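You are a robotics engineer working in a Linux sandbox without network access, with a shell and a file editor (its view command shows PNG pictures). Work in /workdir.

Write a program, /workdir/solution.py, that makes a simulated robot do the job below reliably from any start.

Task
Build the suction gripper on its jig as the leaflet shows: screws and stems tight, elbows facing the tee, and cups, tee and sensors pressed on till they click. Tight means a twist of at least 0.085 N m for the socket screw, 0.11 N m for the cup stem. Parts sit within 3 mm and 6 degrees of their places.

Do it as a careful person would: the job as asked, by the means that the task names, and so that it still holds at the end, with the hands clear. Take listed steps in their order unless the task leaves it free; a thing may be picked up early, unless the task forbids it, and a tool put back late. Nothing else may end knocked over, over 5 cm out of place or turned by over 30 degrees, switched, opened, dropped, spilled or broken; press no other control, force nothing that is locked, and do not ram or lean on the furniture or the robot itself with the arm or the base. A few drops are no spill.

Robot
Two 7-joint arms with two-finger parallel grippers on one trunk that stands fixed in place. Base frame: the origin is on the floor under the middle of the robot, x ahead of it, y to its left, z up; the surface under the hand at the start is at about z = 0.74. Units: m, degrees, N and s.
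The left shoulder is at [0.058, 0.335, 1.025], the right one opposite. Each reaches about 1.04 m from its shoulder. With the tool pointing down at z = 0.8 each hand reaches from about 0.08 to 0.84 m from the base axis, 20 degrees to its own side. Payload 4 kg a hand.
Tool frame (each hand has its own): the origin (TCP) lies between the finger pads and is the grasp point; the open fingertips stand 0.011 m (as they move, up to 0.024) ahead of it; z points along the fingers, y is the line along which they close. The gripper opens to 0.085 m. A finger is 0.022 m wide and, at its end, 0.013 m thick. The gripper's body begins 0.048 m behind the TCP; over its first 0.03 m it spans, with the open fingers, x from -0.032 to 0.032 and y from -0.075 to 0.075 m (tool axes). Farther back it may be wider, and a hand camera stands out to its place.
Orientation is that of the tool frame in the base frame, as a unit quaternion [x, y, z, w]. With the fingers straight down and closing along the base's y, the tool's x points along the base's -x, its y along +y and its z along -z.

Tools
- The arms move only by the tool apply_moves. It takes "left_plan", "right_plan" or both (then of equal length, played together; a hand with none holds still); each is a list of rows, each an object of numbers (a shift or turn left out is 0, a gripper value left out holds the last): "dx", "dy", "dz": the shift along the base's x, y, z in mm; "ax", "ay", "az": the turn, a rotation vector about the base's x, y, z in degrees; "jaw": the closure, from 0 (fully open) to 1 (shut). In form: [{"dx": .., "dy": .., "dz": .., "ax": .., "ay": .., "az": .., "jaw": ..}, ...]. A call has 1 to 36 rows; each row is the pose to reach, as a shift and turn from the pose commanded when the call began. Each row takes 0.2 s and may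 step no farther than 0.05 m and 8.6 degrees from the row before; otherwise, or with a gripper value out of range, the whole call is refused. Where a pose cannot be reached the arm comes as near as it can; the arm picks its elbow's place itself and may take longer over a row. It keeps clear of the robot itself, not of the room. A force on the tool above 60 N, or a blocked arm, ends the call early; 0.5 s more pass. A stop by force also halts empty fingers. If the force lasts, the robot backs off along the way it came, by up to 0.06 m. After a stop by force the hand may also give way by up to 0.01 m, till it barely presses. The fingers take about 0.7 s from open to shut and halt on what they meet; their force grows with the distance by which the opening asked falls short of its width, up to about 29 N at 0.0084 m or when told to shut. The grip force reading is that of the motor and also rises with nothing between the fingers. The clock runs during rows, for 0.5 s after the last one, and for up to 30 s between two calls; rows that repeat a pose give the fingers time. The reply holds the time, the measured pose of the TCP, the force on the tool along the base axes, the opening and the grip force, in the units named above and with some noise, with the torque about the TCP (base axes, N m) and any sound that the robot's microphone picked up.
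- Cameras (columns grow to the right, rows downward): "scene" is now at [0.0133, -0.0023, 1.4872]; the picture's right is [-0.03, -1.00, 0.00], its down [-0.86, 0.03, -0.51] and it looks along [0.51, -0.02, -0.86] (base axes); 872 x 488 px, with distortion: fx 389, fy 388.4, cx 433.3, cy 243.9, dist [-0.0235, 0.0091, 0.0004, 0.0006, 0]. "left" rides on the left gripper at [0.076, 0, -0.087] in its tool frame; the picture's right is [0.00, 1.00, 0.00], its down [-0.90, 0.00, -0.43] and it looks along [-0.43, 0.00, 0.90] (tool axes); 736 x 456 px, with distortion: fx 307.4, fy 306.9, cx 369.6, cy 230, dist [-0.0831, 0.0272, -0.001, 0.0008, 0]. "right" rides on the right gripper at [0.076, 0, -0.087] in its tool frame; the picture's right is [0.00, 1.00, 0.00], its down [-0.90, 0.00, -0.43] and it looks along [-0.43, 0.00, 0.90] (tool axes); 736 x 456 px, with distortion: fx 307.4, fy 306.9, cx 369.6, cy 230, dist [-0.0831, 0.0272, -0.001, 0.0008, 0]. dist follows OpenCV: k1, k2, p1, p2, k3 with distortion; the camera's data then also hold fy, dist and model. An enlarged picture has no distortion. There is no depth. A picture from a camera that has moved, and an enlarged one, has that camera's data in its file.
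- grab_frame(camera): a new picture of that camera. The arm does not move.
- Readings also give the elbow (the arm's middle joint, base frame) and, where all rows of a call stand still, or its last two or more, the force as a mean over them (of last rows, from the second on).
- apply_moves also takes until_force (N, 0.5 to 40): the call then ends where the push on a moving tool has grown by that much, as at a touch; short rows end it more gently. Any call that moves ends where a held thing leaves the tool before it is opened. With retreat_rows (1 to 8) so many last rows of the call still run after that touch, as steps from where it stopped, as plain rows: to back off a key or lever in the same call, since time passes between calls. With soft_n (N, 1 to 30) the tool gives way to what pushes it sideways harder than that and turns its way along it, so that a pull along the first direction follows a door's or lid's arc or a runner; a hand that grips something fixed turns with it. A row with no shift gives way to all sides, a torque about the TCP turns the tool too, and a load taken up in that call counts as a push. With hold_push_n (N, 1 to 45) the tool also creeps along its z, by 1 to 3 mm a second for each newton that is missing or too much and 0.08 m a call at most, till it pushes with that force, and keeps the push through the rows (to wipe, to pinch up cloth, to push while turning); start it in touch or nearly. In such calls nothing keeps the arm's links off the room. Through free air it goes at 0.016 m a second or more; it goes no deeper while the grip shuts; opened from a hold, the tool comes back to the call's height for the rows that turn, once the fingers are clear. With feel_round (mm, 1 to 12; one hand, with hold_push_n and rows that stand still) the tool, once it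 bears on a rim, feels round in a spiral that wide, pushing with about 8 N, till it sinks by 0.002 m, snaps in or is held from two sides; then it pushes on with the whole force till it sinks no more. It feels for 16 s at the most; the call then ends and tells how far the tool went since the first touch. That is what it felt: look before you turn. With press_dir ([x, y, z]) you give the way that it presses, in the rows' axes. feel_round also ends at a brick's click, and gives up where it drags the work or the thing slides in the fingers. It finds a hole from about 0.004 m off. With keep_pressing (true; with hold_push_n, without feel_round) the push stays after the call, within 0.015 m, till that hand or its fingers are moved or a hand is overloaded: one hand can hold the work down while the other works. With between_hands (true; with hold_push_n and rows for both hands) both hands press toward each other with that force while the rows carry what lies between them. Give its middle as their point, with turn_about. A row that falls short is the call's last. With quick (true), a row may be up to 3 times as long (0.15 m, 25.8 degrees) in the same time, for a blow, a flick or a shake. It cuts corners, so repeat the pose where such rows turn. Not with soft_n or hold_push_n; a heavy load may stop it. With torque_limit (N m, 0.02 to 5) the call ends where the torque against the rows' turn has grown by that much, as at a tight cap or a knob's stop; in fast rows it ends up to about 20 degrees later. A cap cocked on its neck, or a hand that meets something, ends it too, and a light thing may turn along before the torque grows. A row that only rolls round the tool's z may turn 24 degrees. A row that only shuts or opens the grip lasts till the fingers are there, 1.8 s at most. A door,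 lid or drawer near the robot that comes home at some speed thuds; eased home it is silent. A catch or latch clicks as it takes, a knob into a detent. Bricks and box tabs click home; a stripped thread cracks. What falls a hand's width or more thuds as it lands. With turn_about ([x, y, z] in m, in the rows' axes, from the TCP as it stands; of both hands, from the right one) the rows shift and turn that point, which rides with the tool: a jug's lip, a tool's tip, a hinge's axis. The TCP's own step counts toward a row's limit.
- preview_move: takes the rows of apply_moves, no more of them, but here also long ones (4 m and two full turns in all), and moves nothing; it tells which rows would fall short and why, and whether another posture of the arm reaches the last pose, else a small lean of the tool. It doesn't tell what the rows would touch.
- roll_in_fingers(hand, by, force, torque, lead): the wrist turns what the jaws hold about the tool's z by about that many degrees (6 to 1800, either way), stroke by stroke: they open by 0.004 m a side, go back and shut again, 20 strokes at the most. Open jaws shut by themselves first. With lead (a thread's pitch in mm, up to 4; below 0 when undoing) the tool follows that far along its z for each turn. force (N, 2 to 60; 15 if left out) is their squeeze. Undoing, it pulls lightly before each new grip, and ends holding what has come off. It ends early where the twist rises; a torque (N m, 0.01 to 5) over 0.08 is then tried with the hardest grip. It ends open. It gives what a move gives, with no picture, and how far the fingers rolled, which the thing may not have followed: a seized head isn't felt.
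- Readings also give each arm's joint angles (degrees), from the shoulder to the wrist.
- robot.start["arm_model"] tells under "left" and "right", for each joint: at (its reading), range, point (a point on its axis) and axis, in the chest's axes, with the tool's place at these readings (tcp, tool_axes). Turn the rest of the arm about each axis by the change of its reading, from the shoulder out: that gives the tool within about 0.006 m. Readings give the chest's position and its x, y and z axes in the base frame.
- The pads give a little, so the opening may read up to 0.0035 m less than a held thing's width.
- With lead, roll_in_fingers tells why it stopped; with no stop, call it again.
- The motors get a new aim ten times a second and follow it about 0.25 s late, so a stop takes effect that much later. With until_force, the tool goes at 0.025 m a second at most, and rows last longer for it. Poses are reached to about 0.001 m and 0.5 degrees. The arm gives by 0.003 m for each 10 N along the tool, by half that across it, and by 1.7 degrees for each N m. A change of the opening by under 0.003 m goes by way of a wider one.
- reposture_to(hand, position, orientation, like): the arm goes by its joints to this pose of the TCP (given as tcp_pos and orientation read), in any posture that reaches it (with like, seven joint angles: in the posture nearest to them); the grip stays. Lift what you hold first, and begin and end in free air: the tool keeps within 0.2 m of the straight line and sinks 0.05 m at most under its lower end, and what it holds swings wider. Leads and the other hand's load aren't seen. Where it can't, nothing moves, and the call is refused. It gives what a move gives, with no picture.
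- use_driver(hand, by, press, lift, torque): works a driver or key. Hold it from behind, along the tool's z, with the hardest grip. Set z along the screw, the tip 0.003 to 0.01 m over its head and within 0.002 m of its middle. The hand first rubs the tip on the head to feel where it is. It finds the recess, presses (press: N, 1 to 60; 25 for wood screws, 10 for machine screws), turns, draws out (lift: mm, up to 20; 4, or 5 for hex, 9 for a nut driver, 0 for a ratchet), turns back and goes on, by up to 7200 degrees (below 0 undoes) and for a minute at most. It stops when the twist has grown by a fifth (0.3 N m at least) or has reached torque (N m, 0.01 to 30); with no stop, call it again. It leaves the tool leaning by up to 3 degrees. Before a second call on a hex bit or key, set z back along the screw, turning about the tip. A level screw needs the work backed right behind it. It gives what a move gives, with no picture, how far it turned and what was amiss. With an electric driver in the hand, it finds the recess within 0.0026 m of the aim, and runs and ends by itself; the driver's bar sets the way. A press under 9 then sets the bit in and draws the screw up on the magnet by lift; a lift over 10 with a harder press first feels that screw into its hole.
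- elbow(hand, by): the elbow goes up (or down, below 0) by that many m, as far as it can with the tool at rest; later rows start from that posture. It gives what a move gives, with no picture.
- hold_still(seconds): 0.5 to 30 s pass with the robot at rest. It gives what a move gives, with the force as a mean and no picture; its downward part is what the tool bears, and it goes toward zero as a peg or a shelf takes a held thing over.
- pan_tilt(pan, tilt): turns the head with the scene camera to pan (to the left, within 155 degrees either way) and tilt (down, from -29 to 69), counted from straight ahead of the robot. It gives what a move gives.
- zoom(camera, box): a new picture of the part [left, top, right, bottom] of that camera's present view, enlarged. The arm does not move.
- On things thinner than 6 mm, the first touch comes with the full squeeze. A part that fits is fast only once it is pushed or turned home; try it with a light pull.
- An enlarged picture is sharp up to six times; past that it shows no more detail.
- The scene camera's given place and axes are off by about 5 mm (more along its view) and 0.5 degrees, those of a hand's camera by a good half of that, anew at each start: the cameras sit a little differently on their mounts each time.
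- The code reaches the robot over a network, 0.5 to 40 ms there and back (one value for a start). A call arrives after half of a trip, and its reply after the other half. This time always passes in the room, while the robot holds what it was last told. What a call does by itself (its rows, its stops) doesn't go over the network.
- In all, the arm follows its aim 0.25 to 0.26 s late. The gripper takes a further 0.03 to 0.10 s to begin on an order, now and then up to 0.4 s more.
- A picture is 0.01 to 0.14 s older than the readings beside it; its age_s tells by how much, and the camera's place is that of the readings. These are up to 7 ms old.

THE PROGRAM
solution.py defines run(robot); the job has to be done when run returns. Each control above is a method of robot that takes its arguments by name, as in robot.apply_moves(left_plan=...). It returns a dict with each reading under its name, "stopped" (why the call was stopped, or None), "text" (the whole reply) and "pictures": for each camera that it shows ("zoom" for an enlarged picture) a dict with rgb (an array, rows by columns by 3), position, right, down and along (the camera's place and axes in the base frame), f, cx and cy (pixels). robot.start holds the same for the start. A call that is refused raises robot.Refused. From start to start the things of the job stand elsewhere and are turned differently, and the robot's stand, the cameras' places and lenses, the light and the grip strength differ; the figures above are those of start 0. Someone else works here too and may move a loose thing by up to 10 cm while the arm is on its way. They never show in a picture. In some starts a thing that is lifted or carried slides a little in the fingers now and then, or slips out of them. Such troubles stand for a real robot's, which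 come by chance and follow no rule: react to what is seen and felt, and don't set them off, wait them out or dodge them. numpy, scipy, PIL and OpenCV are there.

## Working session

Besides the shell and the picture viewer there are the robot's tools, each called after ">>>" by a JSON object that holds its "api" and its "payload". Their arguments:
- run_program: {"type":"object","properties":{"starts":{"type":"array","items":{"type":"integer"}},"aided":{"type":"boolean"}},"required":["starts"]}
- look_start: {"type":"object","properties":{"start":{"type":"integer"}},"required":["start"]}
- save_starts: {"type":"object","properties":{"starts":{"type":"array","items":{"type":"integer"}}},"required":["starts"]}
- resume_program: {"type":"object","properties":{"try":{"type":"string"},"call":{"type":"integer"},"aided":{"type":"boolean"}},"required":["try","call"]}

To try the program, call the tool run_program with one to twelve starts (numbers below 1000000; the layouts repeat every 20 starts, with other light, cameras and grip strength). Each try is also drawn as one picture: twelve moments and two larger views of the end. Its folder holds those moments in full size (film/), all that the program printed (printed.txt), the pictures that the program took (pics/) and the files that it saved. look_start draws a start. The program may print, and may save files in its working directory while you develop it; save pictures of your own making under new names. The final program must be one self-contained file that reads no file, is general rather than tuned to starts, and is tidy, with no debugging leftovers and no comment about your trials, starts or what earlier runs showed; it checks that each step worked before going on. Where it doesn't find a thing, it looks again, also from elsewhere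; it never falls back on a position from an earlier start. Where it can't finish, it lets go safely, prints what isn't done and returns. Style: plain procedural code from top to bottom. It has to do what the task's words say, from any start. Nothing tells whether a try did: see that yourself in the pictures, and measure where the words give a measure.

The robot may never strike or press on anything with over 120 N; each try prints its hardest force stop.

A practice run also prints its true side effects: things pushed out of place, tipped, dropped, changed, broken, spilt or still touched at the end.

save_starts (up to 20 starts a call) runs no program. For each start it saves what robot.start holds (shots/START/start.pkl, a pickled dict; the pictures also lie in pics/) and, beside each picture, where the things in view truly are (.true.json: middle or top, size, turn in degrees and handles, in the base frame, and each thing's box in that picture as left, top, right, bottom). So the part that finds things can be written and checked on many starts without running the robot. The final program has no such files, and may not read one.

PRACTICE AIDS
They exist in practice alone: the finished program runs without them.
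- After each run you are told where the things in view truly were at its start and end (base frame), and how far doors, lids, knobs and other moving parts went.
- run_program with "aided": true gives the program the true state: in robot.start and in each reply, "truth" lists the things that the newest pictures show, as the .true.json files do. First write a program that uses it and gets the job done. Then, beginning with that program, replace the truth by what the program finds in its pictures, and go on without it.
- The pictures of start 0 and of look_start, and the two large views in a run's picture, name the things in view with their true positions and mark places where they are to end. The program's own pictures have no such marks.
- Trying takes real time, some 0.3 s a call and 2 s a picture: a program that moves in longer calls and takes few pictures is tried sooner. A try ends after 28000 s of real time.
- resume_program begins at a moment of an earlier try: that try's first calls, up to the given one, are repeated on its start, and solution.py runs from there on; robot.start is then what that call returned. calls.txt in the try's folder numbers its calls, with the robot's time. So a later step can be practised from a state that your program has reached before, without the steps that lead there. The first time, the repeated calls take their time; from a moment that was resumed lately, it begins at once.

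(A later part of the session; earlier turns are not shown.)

>>> {"api": "run_program", "payload": {"starts": [63,68], "aided": true}}

```text
start 63: the program ran to its end; ended at 83 s after 40 calls; force stops 0; side effects: none; picture: runs/036_start63/film.png
truly, at the start (base frame, m): head block middle [0.581, -0.169, 0.76], turned 168.0 degrees; cross bar middle [0.679, 0.038, 0.76], turned -89.0 degrees; dowel pin middle [0.486, 0.245, 0.757], turned -92.0 degrees; banjo elbow middle [0.504, -0.138, 0.746], turned 118.0 degrees; brass spacer middle [0.68, -0.184, 0.745], turned -97.0 degrees; dowel pin middle [0.541, 0.242, 0.757], turned -92.0 degrees; banjo elbow middle [0.407, 0.075, 0.746], turned 126.0 degrees; brass spacer middle [0.689, -0.105, 0.745], turned -137.0 degrees; socket screw middle [0.49, 0.353, 0.755], turned -92.0 degrees; socket screw middle [0.488, 0.299, 0.755], turned -92.0 degrees; cup stem middle [0.545, 0.35, 0.772], turned -92.0 degrees; cup stem middle [0.543, 0.296, 0.772], turned -92.0 degrees; suction cup middle [0.454, -0.294, 0.749], turned -42.0 degrees; suction cup middle [0.595, 0.006, 0.749], turned -178.0 degrees; plate sensor middle [0.6, 0.348, 0.773], turned -92.0 degrees; plate sensor middle [0.598, 0.294, 0.773], turned -92.0 degrees
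truly, at the end (base frame, m): head block middle [0.581, -0.169, 0.76], turned 168.0 degrees; cross bar middle [0.679, 0.038, 0.76], turned -89.0 degrees; dowel pin middle [0.486, 0.245, 0.757], turned -92.0 degrees; banjo elbow middle [0.504, -0.138, 0.746], turned 118.0 degrees; brass spacer middle [0.68, -0.184, 0.745], turned -97.0 degrees; dowel pin middle [0.541, 0.242, 0.757], turned -92.0 degrees; banjo elbow middle [0.407, 0.075, 0.746], turned 126.0 degrees; brass spacer middle [0.689, -0.105, 0.745], turned -137.0 degrees; socket screw middle [0.49, 0.353, 0.755], turned -92.0 degrees; socket screw middle [0.488, 0.299, 0.755], turned -92.0 degrees; cup stem middle [0.545, 0.35, 0.772], turned -92.0 degrees; cup stem middle [0.543, 0.296, 0.772], turned -92.0 degrees; suction cup middle [0.454, -0.294, 0.749], turned -42.0 degrees; suction cup middle [0.595, 0.006, 0.749], turned -178.0 degrees; plate sensor middle [0.6, 0.348, 0.773], turned -92.0 degrees; plate sensor middle [0.598, 0.294, 0.773], turned -92.0 degrees
survey (510.8 49.9 740.0 y89.9 l0.0) (570.4 295.4 740.0 y-2.4 l0.0)
left True (510.5 48.6 740.0 y90.0 l0.0) (570.6 293.3 740.0 y-2.5 l0.0) (420.1 80.1 1080.1 y-179.9 l179.8)
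right True (508.2 49.0 740.0 y90.1 l0.0) (568.3 292.7 740.0 y-2.7 l0.0) (420.0 -80.3 1080.4 y-179.9 l179.7)
tray True (569.6 295.7 740.0 y-2.4 l0.0)
jig True (509.8 49.8 740.0 y90.5 l0.0)

start 68: the program ran to its end; ended at 86 s after 41 calls; force stops 0; side effects: none; picture: runs/036_start68/film.png
truly, at the start (base frame, m): head block middle [0.576, -0.18, 0.76], turned -3.0 degrees; cross bar middle [0.469, -0.066, 0.76], turned -95.0 degrees; dowel pin middle [0.338, 0.107, 0.757], turned -64.0 degrees; banjo elbow middle [0.555, 0.049, 0.746], turned -22.0 degrees; brass spacer middle [0.438, -0.331, 0.745], turned 123.0 degrees; dowel pin middle [0.388, 0.131, 0.757], turned -64.0 degrees; banjo elbow middle [0.239, -0.18, 0.746], turned -138.0 degrees; brass spacer middle [0.328, -0.275, 0.745], turned 112.0 degrees; socket screw middle [0.291, 0.204, 0.755], turned -64.0 degrees; cup stem middle [0.34, 0.228, 0.772], turned -64.0 degrees; cup stem middle [0.364, 0.18, 0.772], turned -64.0 degrees; suction cup middle [0.413, -0.29, 0.749], turned 114.0 degrees; suction cup middle [0.353, -0.216, 0.749], turned 134.0 degrees; plate sensor middle [0.39, 0.252, 0.773], turned -64.0 degrees; plate sensor middle [0.413, 0.204, 0.773], turned -64.0 degrees; tube tee middle [0.48, 0.191, 0.765], turned -64.0 degrees
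truly, at the end (base frame, m): head block middle [0.576, -0.18, 0.76], turned -3.0 degrees; cross bar middle [0.469, -0.066, 0.76], turned -95.0 degrees; dowel pin middle [0.338, 0.107, 0.757], turned -64.0 degrees; banjo elbow middle [0.555, 0.049, 0.746], turned -22.0 degrees; brass spacer middle [0.438, -0.331, 0.745], turned 123.0 degrees; dowel pin middle [0.388, 0.131, 0.757], turned -64.0 degrees; banjo elbow middle [0.239, -0.18, 0.746], turned -138.0 degrees; brass spacer middle [0.328, -0.275, 0.745], turned 112.0 degrees; socket screw middle [0.291, 0.204, 0.755], turned -64.0 degrees; socket screw middle [0.315, 0.156, 0.755], turned -64.0 degrees; cup stem middle [0.34, 0.228, 0.772], turned -64.0 degrees; cup stem middle [0.364, 0.18, 0.772], turned -64.0 degrees; suction cup middle [0.413, -0.29, 0.749], turned 114.0 degrees; suction cup middle [0.353, -0.216, 0.749], turned 134.0 degrees; plate sensor middle [0.39, 0.252, 0.773], turned -64.0 degrees; plate sensor middle [0.413, 0.204, 0.773], turned -64.0 degrees
survey (359.8 -50.7 740.0 y89.9 l0.0) (388.7 191.5 740.0 y25.9 l0.0)
left True (361.1 -49.5 740.0 y90.0 l0.0) (388.8 191.6 740.0 y25.8 l0.0) (420.1 79.9 1080.3 y180.0 l179.9)
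right True (358.7 -50.6 740.0 y89.6 l0.0) (387.0 190.2 740.0 y25.8 l0.0) (420.2 -80.3 1080.1 y180.0 l179.7)
tray True (387.5 191.1 740.0 y25.9 l0.0)
jig True (359.1 -49.6 740.0 y89.8 l0.0)
```

```bash
cd /workdir; cat src/[a-z]_*.py > solution.py; python3 -m py_compile solution.py; md5sum solution.py; cp solution.py /tmp/solution_037.py; rm -rf /tmp/src_037; cp -r src /tmp/src_037
```

```text
08742b519d75f80a2f7ac63cb212f81a  solution.py
```

>>> {"api": "run_program", "payload": {"starts": [112,113,114,115,116,117,118,119,120,121,122,123], "aided": false}}

```text
start 112: the program ran to its end; ended at 1043 s after 533 calls; force stops 0; side effects: none; picture: runs/037_start112/film.png
truly, at the start (base frame, m): head block middle [0.329, -0.085, 0.76], turned 40.0 degrees; cross bar middle [0.49, 0.097, 0.76], turned -75.0 degrees; dowel pin middle [0.278, 0.333, 0.757], turned -114.0 degrees; banjo elbow middle [0.567, -0.16, 0.746], turned -4.0 degrees; brass spacer middle [0.602, -0.079, 0.745], turned 124.0 degrees; dowel pin middle [0.328, 0.31, 0.757], turned -114.0 degrees; banjo elbow middle [0.444, -0.092, 0.746], turned -152.0 degrees; brass spacer middle [0.399, -0.143, 0.745], turned 166.0 degrees; socket screw middle [0.3, 0.382, 0.755], turned -114.0 degrees; cup stem middle [0.372, 0.409, 0.772], turned -114.0 degrees; cup stem middle [0.35, 0.359, 0.772], turned -114.0 degrees; suction cup middle [0.503, -0.039, 0.749], turned -137.0 degrees; suction cup middle [0.254, -0.046, 0.749], turned 101.0 degrees; plate sensor middle [0.422, 0.386, 0.773], turned -114.0 degrees; plate sensor middle [0.4, 0.337, 0.773], turned -114.0 degrees; tube tee middle [0.433, 0.278, 0.765], turned -114.0 degrees
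truly, at the end (base frame, m): head block middle [0.36, 0.1, 0.802], turned 91.0 degrees; cross bar middle [0.36, 0.1, 0.826], turned -90.0 degrees; banjo elbow middle [0.36, 0.052, 0.849], turned 90.0 degrees; brass spacer middle [0.359, 0.155, 0.86], turned -162.0 degrees; dowel pin middle [0.346, 0.1, 0.822], turned -26.0 degrees; banjo elbow middle [0.359, 0.148, 0.849], turned -90.0 degrees; brass spacer middle [0.36, 0.045, 0.86], turned -148.0 degrees; socket screw middle [0.36, 0.118, 0.826], turned -38.0 degrees; socket screw middle [0.36, 0.082, 0.826], turned 67.0 degrees; cup stem middle [0.359, 0.155, 0.848], turned -136.0 degrees; cup stem middle [0.36, 0.045, 0.848], turned -135.0 degrees; suction cup middle [0.359, 0.155, 0.874], turned -78.0 degrees; suction cup middle [0.36, 0.045, 0.874], turned 117.0 degrees; plate sensor middle [0.359, 0.187, 0.85], turned -179.0 degrees; plate sensor middle [0.36, 0.013, 0.85], turned 179.0 degrees; tube tee middle [0.36, 0.1, 0.842], turned 90.0 degrees
The gripper is built.

start 113: the program ran to its end; ended at 982 s after 436 calls; force stops 0; side effects: none; picture: runs/037_start113/film.png
truly, at the start (base frame, m): head block middle [0.402, -0.37, 0.76], turned -21.0 degrees; cross bar middle [0.513, -0.133, 0.76], turned -74.0 degrees; dowel pin middle [0.332, 0.132, 0.757], turned -103.0 degrees; banjo elbow middle [0.464, -0.284, 0.746], turned 77.0 degrees; brass spacer middle [0.263, -0.188, 0.745], turned -30.0 degrees; dowel pin middle [0.386, 0.12, 0.757], turned -103.0 degrees; banjo elbow middle [0.551, -0.287, 0.746], turned -72.0 degrees; brass spacer middle [0.413, -0.25, 0.745], turned -160.0 degrees; socket screw middle [0.356, 0.238, 0.755], turned -103.0 degrees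; socket screw middle [0.344, 0.185, 0.755], turned -103.0 degrees; cup stem middle [0.409, 0.226, 0.772], turned -103.0 degrees; cup stem middle [0.397, 0.173, 0.772], turned -103.0 degrees; suction cup middle [0.486, 0.015, 0.749], turned 60.0 degrees; suction cup middle [0.552, -0.388, 0.749], turned -74.0 degrees; plate sensor middle [0.463, 0.214, 0.773], turned -103.0 degrees; plate sensor middle [0.451, 0.161, 0.773], turned -103.0 degrees
truly, at the end (base frame, m): head block middle [0.36, -0.1, 0.802], turned 91.0 degrees; cross bar middle [0.36, -0.1, 0.826], turned -90.0 degrees; dowel pin middle [0.374, -0.1, 0.822], turned -55.0 degrees; banjo elbow middle [0.36, -0.149, 0.849], turned 91.0 degrees; brass spacer middle [0.36, -0.155, 0.86], turned -104.0 degrees; dowel pin middle [0.346, -0.1, 0.822], turned -117.0 degrees; banjo elbow middle [0.36, -0.052, 0.849], turned -90.0 degrees; brass spacer middle [0.359, -0.046, 0.86], turned -161.0 degrees; socket screw middle [0.36, -0.082, 0.826], turned 49.0 degrees; socket screw middle [0.36, -0.118, 0.826], turned 54.0 degrees; cup stem middle [0.36, -0.045, 0.848], turned -115.0 degrees; cup stem middle [0.36, -0.155, 0.848], turned -113.0 degrees; suction cup middle [0.36, -0.155, 0.874], turned 43.0 degrees; suction cup middle [0.36, -0.045, 0.874], turned 15.0 degrees; plate sensor middle [0.36, -0.013, 0.85], turned -180.0 degrees; plate sensor middle [0.36, -0.188, 0.849], turned 179.0 degrees
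The gripper is built.

start 114: the program ran to its end; ended at 956 s after 509 calls; force stops 0; side effects: none; picture: runs/037_start114/film.png
truly, at the start (base frame, m): head block middle [0.422, -0.152, 0.76], turned -16.0 degrees; cross bar middle [0.594, -0.053, 0.76], turned -95.0 degrees; dowel pin middle [0.426, 0.19, 0.757], turned -81.0 degrees; banjo elbow middle [0.612, -0.262, 0.746], turned -167.0 degrees; brass spacer middle [0.535, -0.13, 0.745], turned -117.0 degrees; dowel pin middle [0.48, 0.199, 0.757], turned -81.0 degrees; banjo elbow middle [0.369, -0.277, 0.746], turned 118.0 degrees; brass spacer middle [0.684, -0.14, 0.745], turned -173.0 degrees; socket screw middle [0.409, 0.297, 0.755], turned -81.0 degrees; socket screw middle [0.417, 0.243, 0.755], turned -81.0 degrees; cup stem middle [0.463, 0.306, 0.772], turned -81.0 degrees; cup stem middle [0.472, 0.252, 0.772], turned -81.0 degrees; suction cup middle [0.46, -0.212, 0.749], turned -158.0 degrees; suction cup middle [0.691, -0.323, 0.749], turned 144.0 degrees; plate sensor middle [0.517, 0.314, 0.773], turned -81.0 degrees; plate sensor middle [0.526, 0.261, 0.773], turned -81.0 degrees
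truly, at the end (base frame, m): head block middle [0.46, 0.0, 0.802], turned -90.0 degrees; cross bar middle [0.46, 0.0, 0.826], turned -91.0 degrees; dowel pin middle [0.474, 0.0, 0.822], turned -43.0 degrees; banjo elbow middle [0.461, 0.048, 0.849], turned -90.0 degrees; brass spacer middle [0.46, -0.055, 0.86], turned -15.0 degrees; dowel pin middle [0.446, 0.0, 0.822], turned -27.0 degrees; banjo elbow middle [0.459, -0.048, 0.849], turned 89.0 degrees; brass spacer middle [0.46, 0.055, 0.86], turned -83.0 degrees; socket screw middle [0.46, 0.018, 0.826], turned 68.0 degrees; socket screw middle [0.46, -0.018, 0.826], turned 79.0 degrees; cup stem middle [0.461, 0.055, 0.848], turned -99.0 degrees; cup stem middle [0.459, -0.055, 0.848], turned -101.0 degrees; suction cup middle [0.459, -0.055, 0.874], turned -82.0 degrees; suction cup middle [0.461, 0.055, 0.874], turned -126.0 degrees; plate sensor middle [0.461, 0.087, 0.85], turned -179.0 degrees; plate sensor middle [0.459, -0.087, 0.85], turned -167.0 degrees
The gripper is built.

start 115: the program ran to its end; ended at 1012 s after 493 calls; force stops 0; side effects: none; picture: runs/037_start115/film.png
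truly, at the start (base frame, m): head block middle [0.435, -0.145, 0.76], turned -88.0 degrees; cross bar middle [0.515, -0.003, 0.76], turned -93.0 degrees; dowel pin middle [0.321, 0.218, 0.757], turned -88.0 degrees; banjo elbow middle [0.354, -0.274, 0.746], turned -20.0 degrees; brass spacer middle [0.478, -0.31, 0.745], turned 36.0 degrees; dowel pin middle [0.376, 0.22, 0.757], turned -88.0 degrees; banjo elbow middle [0.564, -0.174, 0.746], turned 54.0 degrees; brass spacer middle [0.587, -0.012, 0.745], turned 95.0 degrees; socket screw middle [0.316, 0.326, 0.755], turned -88.0 degrees; socket screw middle [0.319, 0.272, 0.755], turned -88.0 degrees; cup stem middle [0.371, 0.328, 0.772], turned -88.0 degrees; cup stem middle [0.374, 0.274, 0.772], turned -88.0 degrees; suction cup middle [0.382, -0.132, 0.749], turned 169.0 degrees; suction cup middle [0.63, -0.15, 0.749], turned 79.0 degrees; plate sensor middle [0.426, 0.33, 0.773], turned -88.0 degrees; plate sensor middle [0.429, 0.276, 0.773], turned -88.0 degrees
truly, at the end (base frame, m): head block middle [0.41, 0.05, 0.802], turned -90.0 degrees; cross bar middle [0.41, 0.05, 0.826], turned -91.0 degrees; dowel pin middle [0.424, 0.05, 0.822], turned -39.0 degrees; banjo elbow middle [0.409, 0.002, 0.849], turned 89.0 degrees; brass spacer middle [0.41, 0.105, 0.86], turned 111.0 degrees; dowel pin middle [0.396, 0.05, 0.822], turned -8.0 degrees; banjo elbow middle [0.411, 0.098, 0.849], turned -89.0 degrees; brass spacer middle [0.409, -0.005, 0.86], turned 157.0 degrees; socket screw middle [0.41, 0.068, 0.826], turned 63.0 degrees; socket screw middle [0.41, 0.032, 0.826], turned 68.0 degrees; cup stem middle [0.41, 0.105, 0.848], turned -98.0 degrees; cup stem middle [0.409, -0.005, 0.848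], turned -95.0 degrees; suction cup middle [0.409, -0.005, 0.874], turned -144.0 degrees; suction cup middle [0.41, 0.105, 0.874], turned 153.0 degrees; plate sensor middle [0.411, 0.136, 0.85], turned 8.0 degrees; plate sensor middle [0.409, -0.037, 0.849], turned -168.0 degrees
The gripper is built.

start 116: the program ran to its end; ended at 1027 s after 477 calls; force stops 0; side effects: none; picture: runs/037_start116/film.png
truly, at the start (base frame, m): head block middle [0.675, -0.355, 0.76], turned 162.0 degrees; cross bar middle [0.647, -0.072, 0.76], turned -83.0 degrees; dowel pin middle [0.467, 0.174, 0.757], turned -116.0 degrees; banjo elbow middle [0.45, -0.181, 0.746], turned 0.0 degrees; brass spacer middle [0.381, -0.228, 0.745], turned -162.0 degrees; dowel pin middle [0.517, 0.15, 0.757], turned -116.0 degrees; banjo elbow middle [0.499, -0.266, 0.746], turned -132.0 degrees; brass spacer middle [0.437, -0.249, 0.745], turned -132.0 degrees; socket screw middle [0.515, 0.271, 0.755], turned -116.0 degrees; socket screw middle [0.491, 0.222, 0.755], turned -116.0 degrees; cup stem middle [0.564, 0.247, 0.772], turned -116.0 degrees; cup stem middle [0.54, 0.198, 0.772], turned -116.0 degrees; suction cup middle [0.679, -0.285, 0.749], turned -40.0 degrees; suction cup middle [0.574, -0.134, 0.749], turned -17.0 degrees; plate sensor middle [0.613, 0.223, 0.773], turned -116.0 degrees; plate sensor middle [0.59, 0.174, 0.773], turned -116.0 degrees
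truly, at the end (base frame, m): head block middle [0.46, -0.05, 0.802], turned -89.0 degrees; cross bar middle [0.46, -0.05, 0.826], turned -90.0 degrees; dowel pin middle [0.474, -0.05, 0.822], turned -128.0 degrees; banjo elbow middle [0.46, -0.099, 0.849], turned 90.0 degrees; brass spacer middle [0.46, 0.005, 0.86], turned -90.0 degrees; dowel pin middle [0.446, -0.05, 0.822], turned -76.0 degrees; banjo elbow middle [0.46, -0.002, 0.849], turned -90.0 degrees; brass spacer middle [0.46, -0.105, 0.86], turned -72.0 degrees; socket screw middle [0.46, -0.032, 0.826], turned 14.0 degrees; socket screw middle [0.46, -0.068, 0.826], turned -28.0 degrees; cup stem middle [0.46, 0.005, 0.848], turned -139.0 degrees; cup stem middle [0.46, -0.105, 0.848], turned -136.0 degrees; suction cup middle [0.46, 0.005, 0.874], turned 50.0 degrees; suction cup middle [0.46, -0.105, 0.874], turned 60.0 degrees; plate sensor middle [0.46, 0.037, 0.849], turned 2.0 degrees; plate sensor middle [0.46, -0.138, 0.849], turned 179.0 degrees
The gripper is built.

start 117: the program ran to its end; ended at 1190 s after 642 calls; force stops 0; side effects: none; picture: runs/037_start117/film.png
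truly, at the start (base frame, m): head block middle [0.55, -0.161, 0.76], turned 38.0 degrees; cross bar middle [0.537, 0.064, 0.76], turned -73.0 degrees; dowel pin middle [0.268, 0.174, 0.757], turned -95.0 degrees; banjo elbow middle [0.452, -0.131, 0.746], turned 139.0 degrees; brass spacer middle [0.276, -0.132, 0.745], turned -124.0 degrees; dowel pin middle [0.323, 0.169, 0.757], turned -95.0 degrees; banjo elbow middle [0.32, -0.252, 0.746], turned -31.0 degrees; brass spacer middle [0.392, -0.126, 0.745], turned -60.0 degrees; socket screw middle [0.278, 0.281, 0.755], turned -95.0 degrees; socket screw middle [0.273, 0.227, 0.755], turned -95.0 degrees; cup stem middle [0.333, 0.276, 0.772], turned -95.0 degrees; cup stem middle [0.328, 0.222, 0.772], turned -95.0 degrees; suction cup middle [0.435, -0.244, 0.749], turned -162.0 degrees; suction cup middle [0.451, -0.077, 0.749], turned 66.0 degrees; plate sensor middle [0.388, 0.271, 0.773], turned -95.0 degrees; plate sensor middle [0.383, 0.217, 0.773], turned -95.0 degrees
truly, at the end (base frame, m): head block middle [0.36, 0.0, 0.802], turned 91.0 degrees; cross bar middle [0.36, 0.0, 0.826], turned -89.0 degrees; banjo elbow middle [0.359, 0.048, 0.849], turned -91.0 degrees; brass spacer middle [0.359, 0.055, 0.86], turned -112.0 degrees; dowel pin middle [0.346, 0.0, 0.822], turned -153.0 degrees; banjo elbow middle [0.36, -0.048, 0.849], turned 91.0 degrees; brass spacer middle [0.361, -0.055, 0.86], turned -30.0 degrees; socket screw middle [0.36, 0.018, 0.826], turned 52.0 degrees; socket screw middle [0.36, -0.018, 0.826], turned -163.0 degrees; cup stem middle [0.359, 0.055, 0.848], turned -83.0 degrees; cup stem middle [0.361, -0.055, 0.848], turned -100.0 degrees; suction cup middle [0.361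, -0.055, 0.874], turned -102.0 degrees; suction cup middle [0.359, 0.055, 0.874], turned 158.0 degrees; plate sensor middle [0.359, 0.086, 0.85], turned 0.0 degrees; plate sensor middle [0.361, -0.087, 0.85], turned -29.0 degrees; tube tee middle [0.36, 0.0, 0.842], turned 90.0 degrees
The gripper is built.

start 118: the program ran to its end; ended at 1185 s after 580 calls; force stops 0; side effects: none; picture: runs/037_start118/film.png
truly, at the start (base frame, m): head block middle [0.289, -0.111, 0.76], turned -49.0 degrees; cross bar middle [0.522, 0.054, 0.76], turned -90.0 degrees; dowel pin middle [0.35, 0.273, 0.757], turned -67.0 degrees; banjo elbow middle [0.57, -0.155, 0.746], turned -133.0 degrees; brass spacer middle [0.257, 0.053, 0.745], turned 164.0 degrees; dowel pin middle [0.4, 0.295, 0.757], turned -67.0 degrees; banjo elbow middle [0.376, -0.046, 0.746], turned -157.0 degrees; brass spacer middle [0.244, -0.027, 0.745], turned -136.0 degrees; socket screw middle [0.328, 0.323, 0.755], turned -67.0 degrees; cup stem middle [0.358, 0.394, 0.772], turned -67.0 degrees; cup stem middle [0.379, 0.344, 0.772], turned -67.0 degrees; suction cup middle [0.4, -0.1, 0.749], turned -125.0 degrees; suction cup middle [0.477, -0.077, 0.749], turned -126.0 degrees; plate sensor middle [0.408, 0.416, 0.773], turned -67.0 degrees; plate sensor middle [0.43, 0.366, 0.773], turned -67.0 degrees; tube tee middle [0.495, 0.351, 0.765], turned -67.0 degrees
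truly, at the end (base frame, m): head block middle [0.36, 0.1, 0.802], turned -90.0 degrees; cross bar middle [0.36, 0.1, 0.826], turned -90.0 degrees; dowel pin middle [0.374, 0.1, 0.822], turned -30.0 degrees; banjo elbow middle [0.36, 0.149, 0.849], turned -90.0 degrees; brass spacer middle [0.36, 0.155, 0.86], turned -136.0 degrees; dowel pin middle [0.346, 0.1, 0.822], turned -16.0 degrees; banjo elbow middle [0.36, 0.052, 0.849], turned 91.0 degrees; brass spacer middle [0.36, 0.045, 0.86], turned -136.0 degrees; socket screw middle [0.36, 0.118, 0.826], turned 66.0 degrees; socket screw middle [0.36, 0.082, 0.826], turned 69.0 degrees; cup stem middle [0.36, 0.155, 0.848], turned -84.0 degrees; cup stem middle [0.36, 0.045, 0.848], turned -87.0 degrees; suction cup middle [0.36, 0.045, 0.874], turned -82.0 degrees; suction cup middle [0.36, 0.155, 0.874], turned -66.0 degrees; plate sensor middle [0.36, 0.187, 0.85], turned 178.0 degrees; plate sensor middle [0.36, 0.013, 0.849], turned -37.0 degrees
The gripper is built.

start 119: the program ran to its end; ended at 1185 s after 760 calls; force stops 0; side effects: none; picture: runs/037_start119/film.png
truly, at the start (base frame, m): head block middle [0.327, -0.17, 0.76], turned -101.0 degrees; cross bar middle [0.53, -0.014, 0.76], turned -95.0 degrees; dowel pin middle [0.338, 0.149, 0.757], turned -80.0 degrees; banjo elbow middle [0.462, 0.066, 0.746], turned -98.0 degrees; brass spacer middle [0.436, -0.145, 0.745], turned -150.0 degrees; dowel pin middle [0.392, 0.159, 0.757], turned -80.0 degrees; banjo elbow middle [0.513, -0.232, 0.746], turned -41.0 degrees; brass spacer middle [0.39, -0.272, 0.745], turned -114.0 degrees; socket screw middle [0.319, 0.256, 0.755], turned -80.0 degrees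; socket screw middle [0.329, 0.203, 0.755], turned -80.0 degrees; cup stem middle [0.374, 0.265, 0.772], turned -80.0 degrees; cup stem middle [0.383, 0.212, 0.772], turned -80.0 degrees; suction cup middle [0.493, -0.16, 0.749], turned 77.0 degrees; suction cup middle [0.233, -0.133, 0.749], turned -162.0 degrees; plate sensor middle [0.428, 0.275, 0.773], turned -80.0 degrees; plate sensor middle [0.437, 0.221, 0.773], turned -80.0 degrees
truly, at the end (base frame, m): head block middle [0.36, 0.0, 0.802], turned -91.0 degrees; cross bar middle [0.359, 0.0, 0.826], turned -90.0 degrees; dowel pin middle [0.374, 0.0, 0.822], turned -13.0 degrees; banjo elbow middle [0.359, 0.048, 0.849], turned -91.0 degrees; brass spacer middle [0.359, -0.055, 0.86], turned -61.0 degrees; dowel pin middle [0.346, 0.0, 0.822], turned -90.0 degrees; banjo elbow middle [0.359, -0.048, 0.849], turned 90.0 degrees; brass spacer middle [0.359, 0.055, 0.86], turned -55.0 degrees; socket screw middle [0.36, 0.018, 0.826], turned 73.0 degrees; socket screw middle [0.36, -0.018, 0.826], turned 75.0 degrees; cup stem middle [0.359, 0.055, 0.848], turned -84.0 degrees; cup stem middle [0.36, -0.055, 0.848], turned -82.0 degrees; suction cup middle [0.359, 0.055, 0.874], turned 138.0 degrees; suction cup middle [0.36, -0.055, 0.874], turned -162.0 degrees; plate sensor middle [0.359, 0.087, 0.85], turned -178.0 degrees; plate sensor middle [0.36, -0.087, 0.849], turned -45.0 degrees
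The gripper is built.

start 120: the program ran to its end; ended at 987 s after 484 calls; force stops 0; side effects: none; picture: runs/037_start120/film.png
truly, at the start (base frame, m): head block middle [0.432, -0.237, 0.76], turned -149.0 degrees; cross bar middle [0.561, 0.036, 0.76], turned -108.0 degrees; dowel pin middle [0.408, 0.215, 0.757], turned -94.0 degrees; banjo elbow middle [0.314, 0.04, 0.746], turned 118.0 degrees; brass spacer middle [0.313, -0.008, 0.745], turned -120.0 degrees; dowel pin middle [0.463, 0.211, 0.757], turned -94.0 degrees; banjo elbow middle [0.601, -0.137, 0.746], turned -100.0 degrees; brass spacer middle [0.643, 0.105, 0.745], turned 146.0 degrees; socket screw middle [0.414, 0.322, 0.755], turned -94.0 degrees; socket screw middle [0.411, 0.268, 0.755], turned -94.0 degrees; cup stem middle [0.469, 0.319, 0.772], turned -94.0 degrees; cup stem middle [0.466, 0.265, 0.772], turned -94.0 degrees; suction cup middle [0.538, -0.177, 0.749], turned -25.0 degrees; suction cup middle [0.344, -0.277, 0.749], turned 108.0 degrees; plate sensor middle [0.524, 0.316, 0.773], turned -94.0 degrees; plate sensor middle [0.521, 0.262, 0.773], turned -94.0 degrees
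truly, at the end (base frame, m): head block middle [0.41, 0.05, 0.802], turned -91.0 degrees; cross bar middle [0.409, 0.05, 0.826], turned -90.0 degrees; dowel pin middle [0.424, 0.05, 0.822], turned -97.0 degrees; banjo elbow middle [0.409, 0.098, 0.849], turned -91.0 degrees; brass spacer middle [0.41, -0.005, 0.86], turned -56.0 degrees; dowel pin middle [0.396, 0.05, 0.822], turned -26.0 degrees; banjo elbow middle [0.41, 0.002, 0.849], turned 90.0 degrees; brass spacer middle [0.409, 0.105, 0.86], turned 100.0 degrees; socket screw middle [0.41, 0.068, 0.826], turned -9.0 degrees; socket screw middle [0.409, 0.032, 0.826], turned 82.0 degrees; cup stem middle [0.409, 0.105, 0.848], turned -115.0 degrees; cup stem middle [0.41, -0.005, 0.848], turned -117.0 degrees; suction cup middle [0.409, 0.105, 0.874], turned 35.0 degrees; suction cup middle [0.41, -0.005, 0.874], turned 154.0 degrees; plate sensor middle [0.409, 0.137, 0.849], turned 179.0 degrees; plate sensor middle [0.41, -0.037, 0.85], turned 14.0 degrees
The gripper is built.

start 121: the program ran to its end; ended at 1327 s after 603 calls; force stops 0; side effects: none; picture: runs/037_start121/film.png
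truly, at the start (base frame, m): head block middle [0.364, -0.306, 0.76], turned 177.0 degrees; cross bar middle [0.62, -0.1, 0.76], turned -90.0 degrees; dowel pin middle [0.425, 0.075, 0.757], turned -86.0 degrees; banjo elbow middle [0.56, -0.138, 0.746], turned -68.0 degrees; brass spacer middle [0.557, -0.042, 0.745], turned -124.0 degrees; dowel pin middle [0.48, 0.078, 0.757], turned -86.0 degrees; banjo elbow middle [0.578, -0.251, 0.746], turned 71.0 degrees; brass spacer middle [0.578, -0.395, 0.745], turned 128.0 degrees; socket screw middle [0.418, 0.182, 0.755], turned -86.0 degrees; socket screw middle [0.421, 0.128, 0.755], turned -86.0 degrees; cup stem middle [0.473, 0.186, 0.772], turned -86.0 degrees; cup stem middle [0.476, 0.132, 0.772], turned -86.0 degrees; suction cup middle [0.467, -0.377, 0.749], turned 115.0 degrees; suction cup middle [0.547, -0.343, 0.749], turned 2.0 degrees; plate sensor middle [0.528, 0.189, 0.773], turned -86.0 degrees; plate sensor middle [0.531, 0.135, 0.773], turned -86.0 degrees
truly, at the end (base frame, m): head block middle [0.46, -0.1, 0.802], turned -90.0 degrees; cross bar middle [0.46, -0.1, 0.826], turned -90.0 degrees; dowel pin middle [0.474, -0.1, 0.822], turned -71.0 degrees; banjo elbow middle [0.46, -0.149, 0.849], turned 90.0 degrees; brass spacer middle [0.46, -0.155, 0.86], turned 162.0 degrees; dowel pin middle [0.446, -0.1, 0.822], turned -49.0 degrees; banjo elbow middle [0.46, -0.052, 0.849], turned -90.0 degrees; brass spacer middle [0.46, -0.046, 0.86], turned -142.0 degrees; socket screw middle [0.46, -0.082, 0.826], turned -176.0 degrees; socket screw middle [0.46, -0.118, 0.826], turned 68.0 degrees; cup stem middle [0.46, -0.045, 0.848], turned -170.0 degrees; cup stem middle [0.46,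 -0.155, 0.848], turned -84.0 degrees; suction cup middle [0.46, -0.155, 0.874], turned -169.0 degrees; suction cup middle [0.46, -0.045, 0.874], turned 91.0 degrees; plate sensor middle [0.46, -0.014, 0.85], turned 1.0 degrees; plate sensor middle [0.459, -0.188, 0.85], turned -29.0 degrees
The gripper is built.

start 122: the program ran to its end; ended at 1063 s after 525 calls; force stops 0; side effects: none; picture: runs/037_start122/film.png
truly, at the start (base frame, m): head block middle [0.348, -0.359, 0.76], turned 84.0 degrees; cross bar middle [0.545, -0.048, 0.76], turned -82.0 degrees; dowel pin middle [0.31, 0.22, 0.757], turned -103.0 degrees; banjo elbow middle [0.379, -0.145, 0.746], turned -121.0 degrees; brass spacer middle [0.519, -0.246, 0.745], turned 171.0 degrees; dowel pin middle [0.364, 0.207, 0.757], turned -103.0 degrees; banjo elbow middle [0.489, -0.365, 0.746], turned -58.0 degrees; brass spacer middle [0.288, -0.119, 0.745], turned -4.0 degrees; socket screw middle [0.334, 0.325, 0.755], turned -103.0 degrees; socket screw middle [0.322, 0.272, 0.755], turned -103.0 degrees; cup stem middle [0.388, 0.312, 0.772], turned -103.0 degrees; cup stem middle [0.376, 0.26, 0.772], turned -103.0 degrees; suction cup middle [0.616, -0.017, 0.749], turned -74.0 degrees; suction cup middle [0.29, -0.024, 0.749], turned 104.0 degrees; plate sensor middle [0.442, 0.3, 0.773], turned -103.0 degrees; plate sensor middle [0.43, 0.247, 0.773], turned -103.0 degrees
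truly, at the end (base frame, m): head block middle [0.41, 0.0, 0.802], turned 90.0 degrees; cross bar middle [0.41, 0.0, 0.826], turned -90.0 degrees; dowel pin middle [0.424, 0.0, 0.822], turned -74.0 degrees; banjo elbow middle [0.409, 0.049, 0.849], turned -88.0 degrees; brass spacer middle [0.409, 0.055, 0.86], turned -114.0 degrees; dowel pin middle [0.396, 0.0, 0.822], turned -17.0 degrees; banjo elbow middle [0.41, -0.048, 0.849], turned 89.0 degrees; brass spacer middle [0.41, -0.055, 0.86], turned 11.0 degrees; socket screw middle [0.41, 0.018, 0.826], turned 0.0 degrees; socket screw middle [0.41, -0.018, 0.826], turned 66.0 degrees; cup stem middle [0.409, 0.055, 0.848], turned -112.0 degrees; cup stem middle [0.41, -0.055, 0.848], turned -101.0 degrees; suction cup middle [0.409, 0.055, 0.874], turned -103.0 degrees; suction cup middle [0.41, -0.055, 0.874], turned 120.0 degrees; plate sensor middle [0.409, 0.087, 0.851], turned -177.0 degrees; plate sensor middle [0.41, -0.087, 0.85], turned -178.0 degrees
The gripper is built.

start 123: the program ran to its end; ended at 1225 s after 602 calls; force stops 0; side effects: none; picture: runs/037_start123/film.png
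truly, at the start (base frame, m): head block middle [0.581, -0.169, 0.76], turned 168.0 degrees; cross bar middle [0.679, 0.038, 0.76], turned -89.0 degrees; dowel pin middle [0.486, 0.245, 0.757], turned -92.0 degrees; banjo elbow middle [0.504, -0.138, 0.746], turned 118.0 degrees; brass spacer middle [0.68, -0.184, 0.745], turned -97.0 degrees; dowel pin middle [0.541, 0.242, 0.757], turned -92.0 degrees; banjo elbow middle [0.407, 0.075, 0.746], turned 126.0 degrees; brass spacer middle [0.689, -0.105, 0.745], turned -137.0 degrees; socket screw middle [0.49, 0.353, 0.755], turned -92.0 degrees; socket screw middle [0.488, 0.299, 0.755], turned -92.0 degrees; cup stem middle [0.545, 0.35, 0.772], turned -92.0 degrees; cup stem middle [0.543, 0.296, 0.772], turned -92.0 degrees; suction cup middle [0.454, -0.294, 0.749], turned -42.0 degrees; suction cup middle [0.595, 0.006, 0.749], turned -178.0 degrees; plate sensor middle [0.6, 0.348, 0.773], turned -92.0 degrees; plate sensor middle [0.598, 0.294, 0.773], turned -92.0 degrees
truly, at the end (base frame, m): head block middle [0.51, 0.05, 0.802], turned -89.0 degrees; cross bar middle [0.51, 0.05, 0.826], turned -90.0 degrees; dowel pin middle [0.524, 0.05, 0.822], turned -25.0 degrees; banjo elbow middle [0.51, 0.098, 0.849], turned -89.0 degrees; brass spacer middle [0.51, 0.105, 0.86], turned -7.0 degrees; dowel pin middle [0.496, 0.05, 0.822], turned 3.0 degrees; banjo elbow middle [0.51, 0.002, 0.849], turned 90.0 degrees; brass spacer middle [0.511, -0.005, 0.86], turned -61.0 degrees; socket screw middle [0.51, 0.068, 0.826], turned 23.0 degrees; socket screw middle [0.51, 0.032, 0.826], turned -180.0 degrees; cup stem middle [0.51, 0.105, 0.848], turned -116.0 degrees; cup stem middle [0.511, -0.005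, 0.848], turned -98.0 degrees; suction cup middle [0.511, -0.005, 0.875], turned 17.0 degrees; suction cup middle [0.51, 0.105, 0.874], turned -88.0 degrees; plate sensor middle [0.51, 0.137, 0.849], turned -180.0 degrees; plate sensor middle [0.511, -0.037, 0.85], turned 178.0 degrees
The gripper is built.
```

```bash
cd /workdir; cat > /tmp/m2.py <<'EOF'
import sys,glob,cv2,json,numpy as np
ims=[]
for d in sorted(glob.glob('/workdir/runs/%s_start*'%sys.argv[1])):
    f=sorted(glob.glob(d+'/pics/*_zoom.png'),key=lambda p:int(p.split('/')[-1].split('_')[0]))[-1]
    im=cv2.imread(f)[120:400,130:606]; im=cv2.resize(im,(520,306),interpolation=cv2.INTER_CUBIC); cv2.putText(im,d[-3:],(5,20),0,0.7,(0,255,255),2); ims.append(im)
cv2.imwrite('/workdir/v.png',np.vstack([np.hstack(ims[i:i+3]) for i in range(0,len(ims),3)]))
EOF
python3 /tmp/m2.py 037; cat dev/t41.py; python3 dev/t41.py 031 | tail -40
```

```text
# screws: run_down time, time to first torque stop, tighten time, final angle
import sys,re,glob
for run in sorted(glob.glob('/workdir/runs/'+sys.argv[1]+'*')):
    L=open(run+'/out.txt').read().splitlines(); y0=None; out=[]
    for l in L:
        try: t=float(l[:6])
        except ValueError: continue
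        if '< measure_load' in l:
            m=re.search(r'TRUE .* y(\S+) t',l); y0=float(m.group(1)) if m else None
        if '< push_down' in l: foot=re.search(r'foot \(\S+ \S+ (\S+)',l).group(1)
        if '> run_down' in l: t0=t; stops=[]; tw=[]
        if '> tighten' in l: t1=t
        if 'torque grew' in l: stops.append(int(t-t1)); tw.append([])
        m=re.search(r'twist (\S+) yaw',l)
        if m and tw: tw[-1].append(int(float(m.group(1))*100))
        m=re.search(r'< ended (screw) .*TRUE \[(.*)\] y(\S+) t',l)
        if m and y0 is not None: print(run[-11:],'foot',foot,'rd %.0f'%(t1-t0),'stops',stops,'ang %d'%((y0-float(m.group(3)))%360),tw[-1][-5:])
031_start64 foot 821.8 rd 67 stops [6] ang 204 [0, 15, 13, 12, 15]
031_start64 foot 821.9 rd 61 stops [28, 34] ang 207 [9, 9, 13, 12, 16]
031_start65 foot 823.5 rd 69 stops [5] ang 207 [3, 7, 10, 16, 13]
031_start65 foot 823.5 rd 62 stops [15, 36, 49, 65, 82, 98] ang 215 [11, 16]
031_start67 foot 823.0 rd 67 stops [6] ang 208 [12, 16, 20]
031_start67 foot 821.4 rd 52 stops [8, 28, 59, 77] ang 207 [7, 16, 16]
031_start68 foot 820.9 rd 67 stops [5, 26, 45, 51, 70, 88, 104, 124, 141, 156, 176, 193, 209] ang 211 [9, 14, 14, 13]
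031_start68 foot 822.8 rd 62 stops [33] ang 197 [5, 18]
031_start69 foot 822.4 rd 70 stops [6] ang 203 [9, 7, 4, 13, 17]
031_start70 foot 820.0 rd 54 stops [18, 57, 72, 87] ang 207 [6, 13, 10, 20]
031_start70 foot 821.7 rd 60 stops [25] ang 214 [11, 14, 12, 16]
031_start71 foot 822.8 rd 66 stops [5] ang 211 [12, 12, 14, 14, 17]
031_start71 foot 822.1 rd 61 stops [14] ang 76 [11, 11, 19]
031_start72 foot 820.9 rd 64 stops [6, 19, 31] ang 207 [6, 16, 16]
031_start72 foot 823.0 rd 63 stops [6, 26] ang 208 [9, 13, 16]
031_start73 foot 822.6 rd 69 stops [6] ang 208 [14, 17]
031_start73 foot 821.3 rd 68 stops [6] ang 205 [1, 10, 10, 16]
031_start74 foot 821.5 rd 68 stops [6] ang 203 [5, 16, 15]
031_start74 foot 822.9 rd 69 stops [8] ang 206 [5, 11, 24]
031_start75 foot 821.3 rd 61 stops [18, 31] ang 205 [10, 13, 13, 14, 13]
031_start75 foot 821.2 rd 64 stops [6] ang 208 [6, 12, 11, 15, 14]
```

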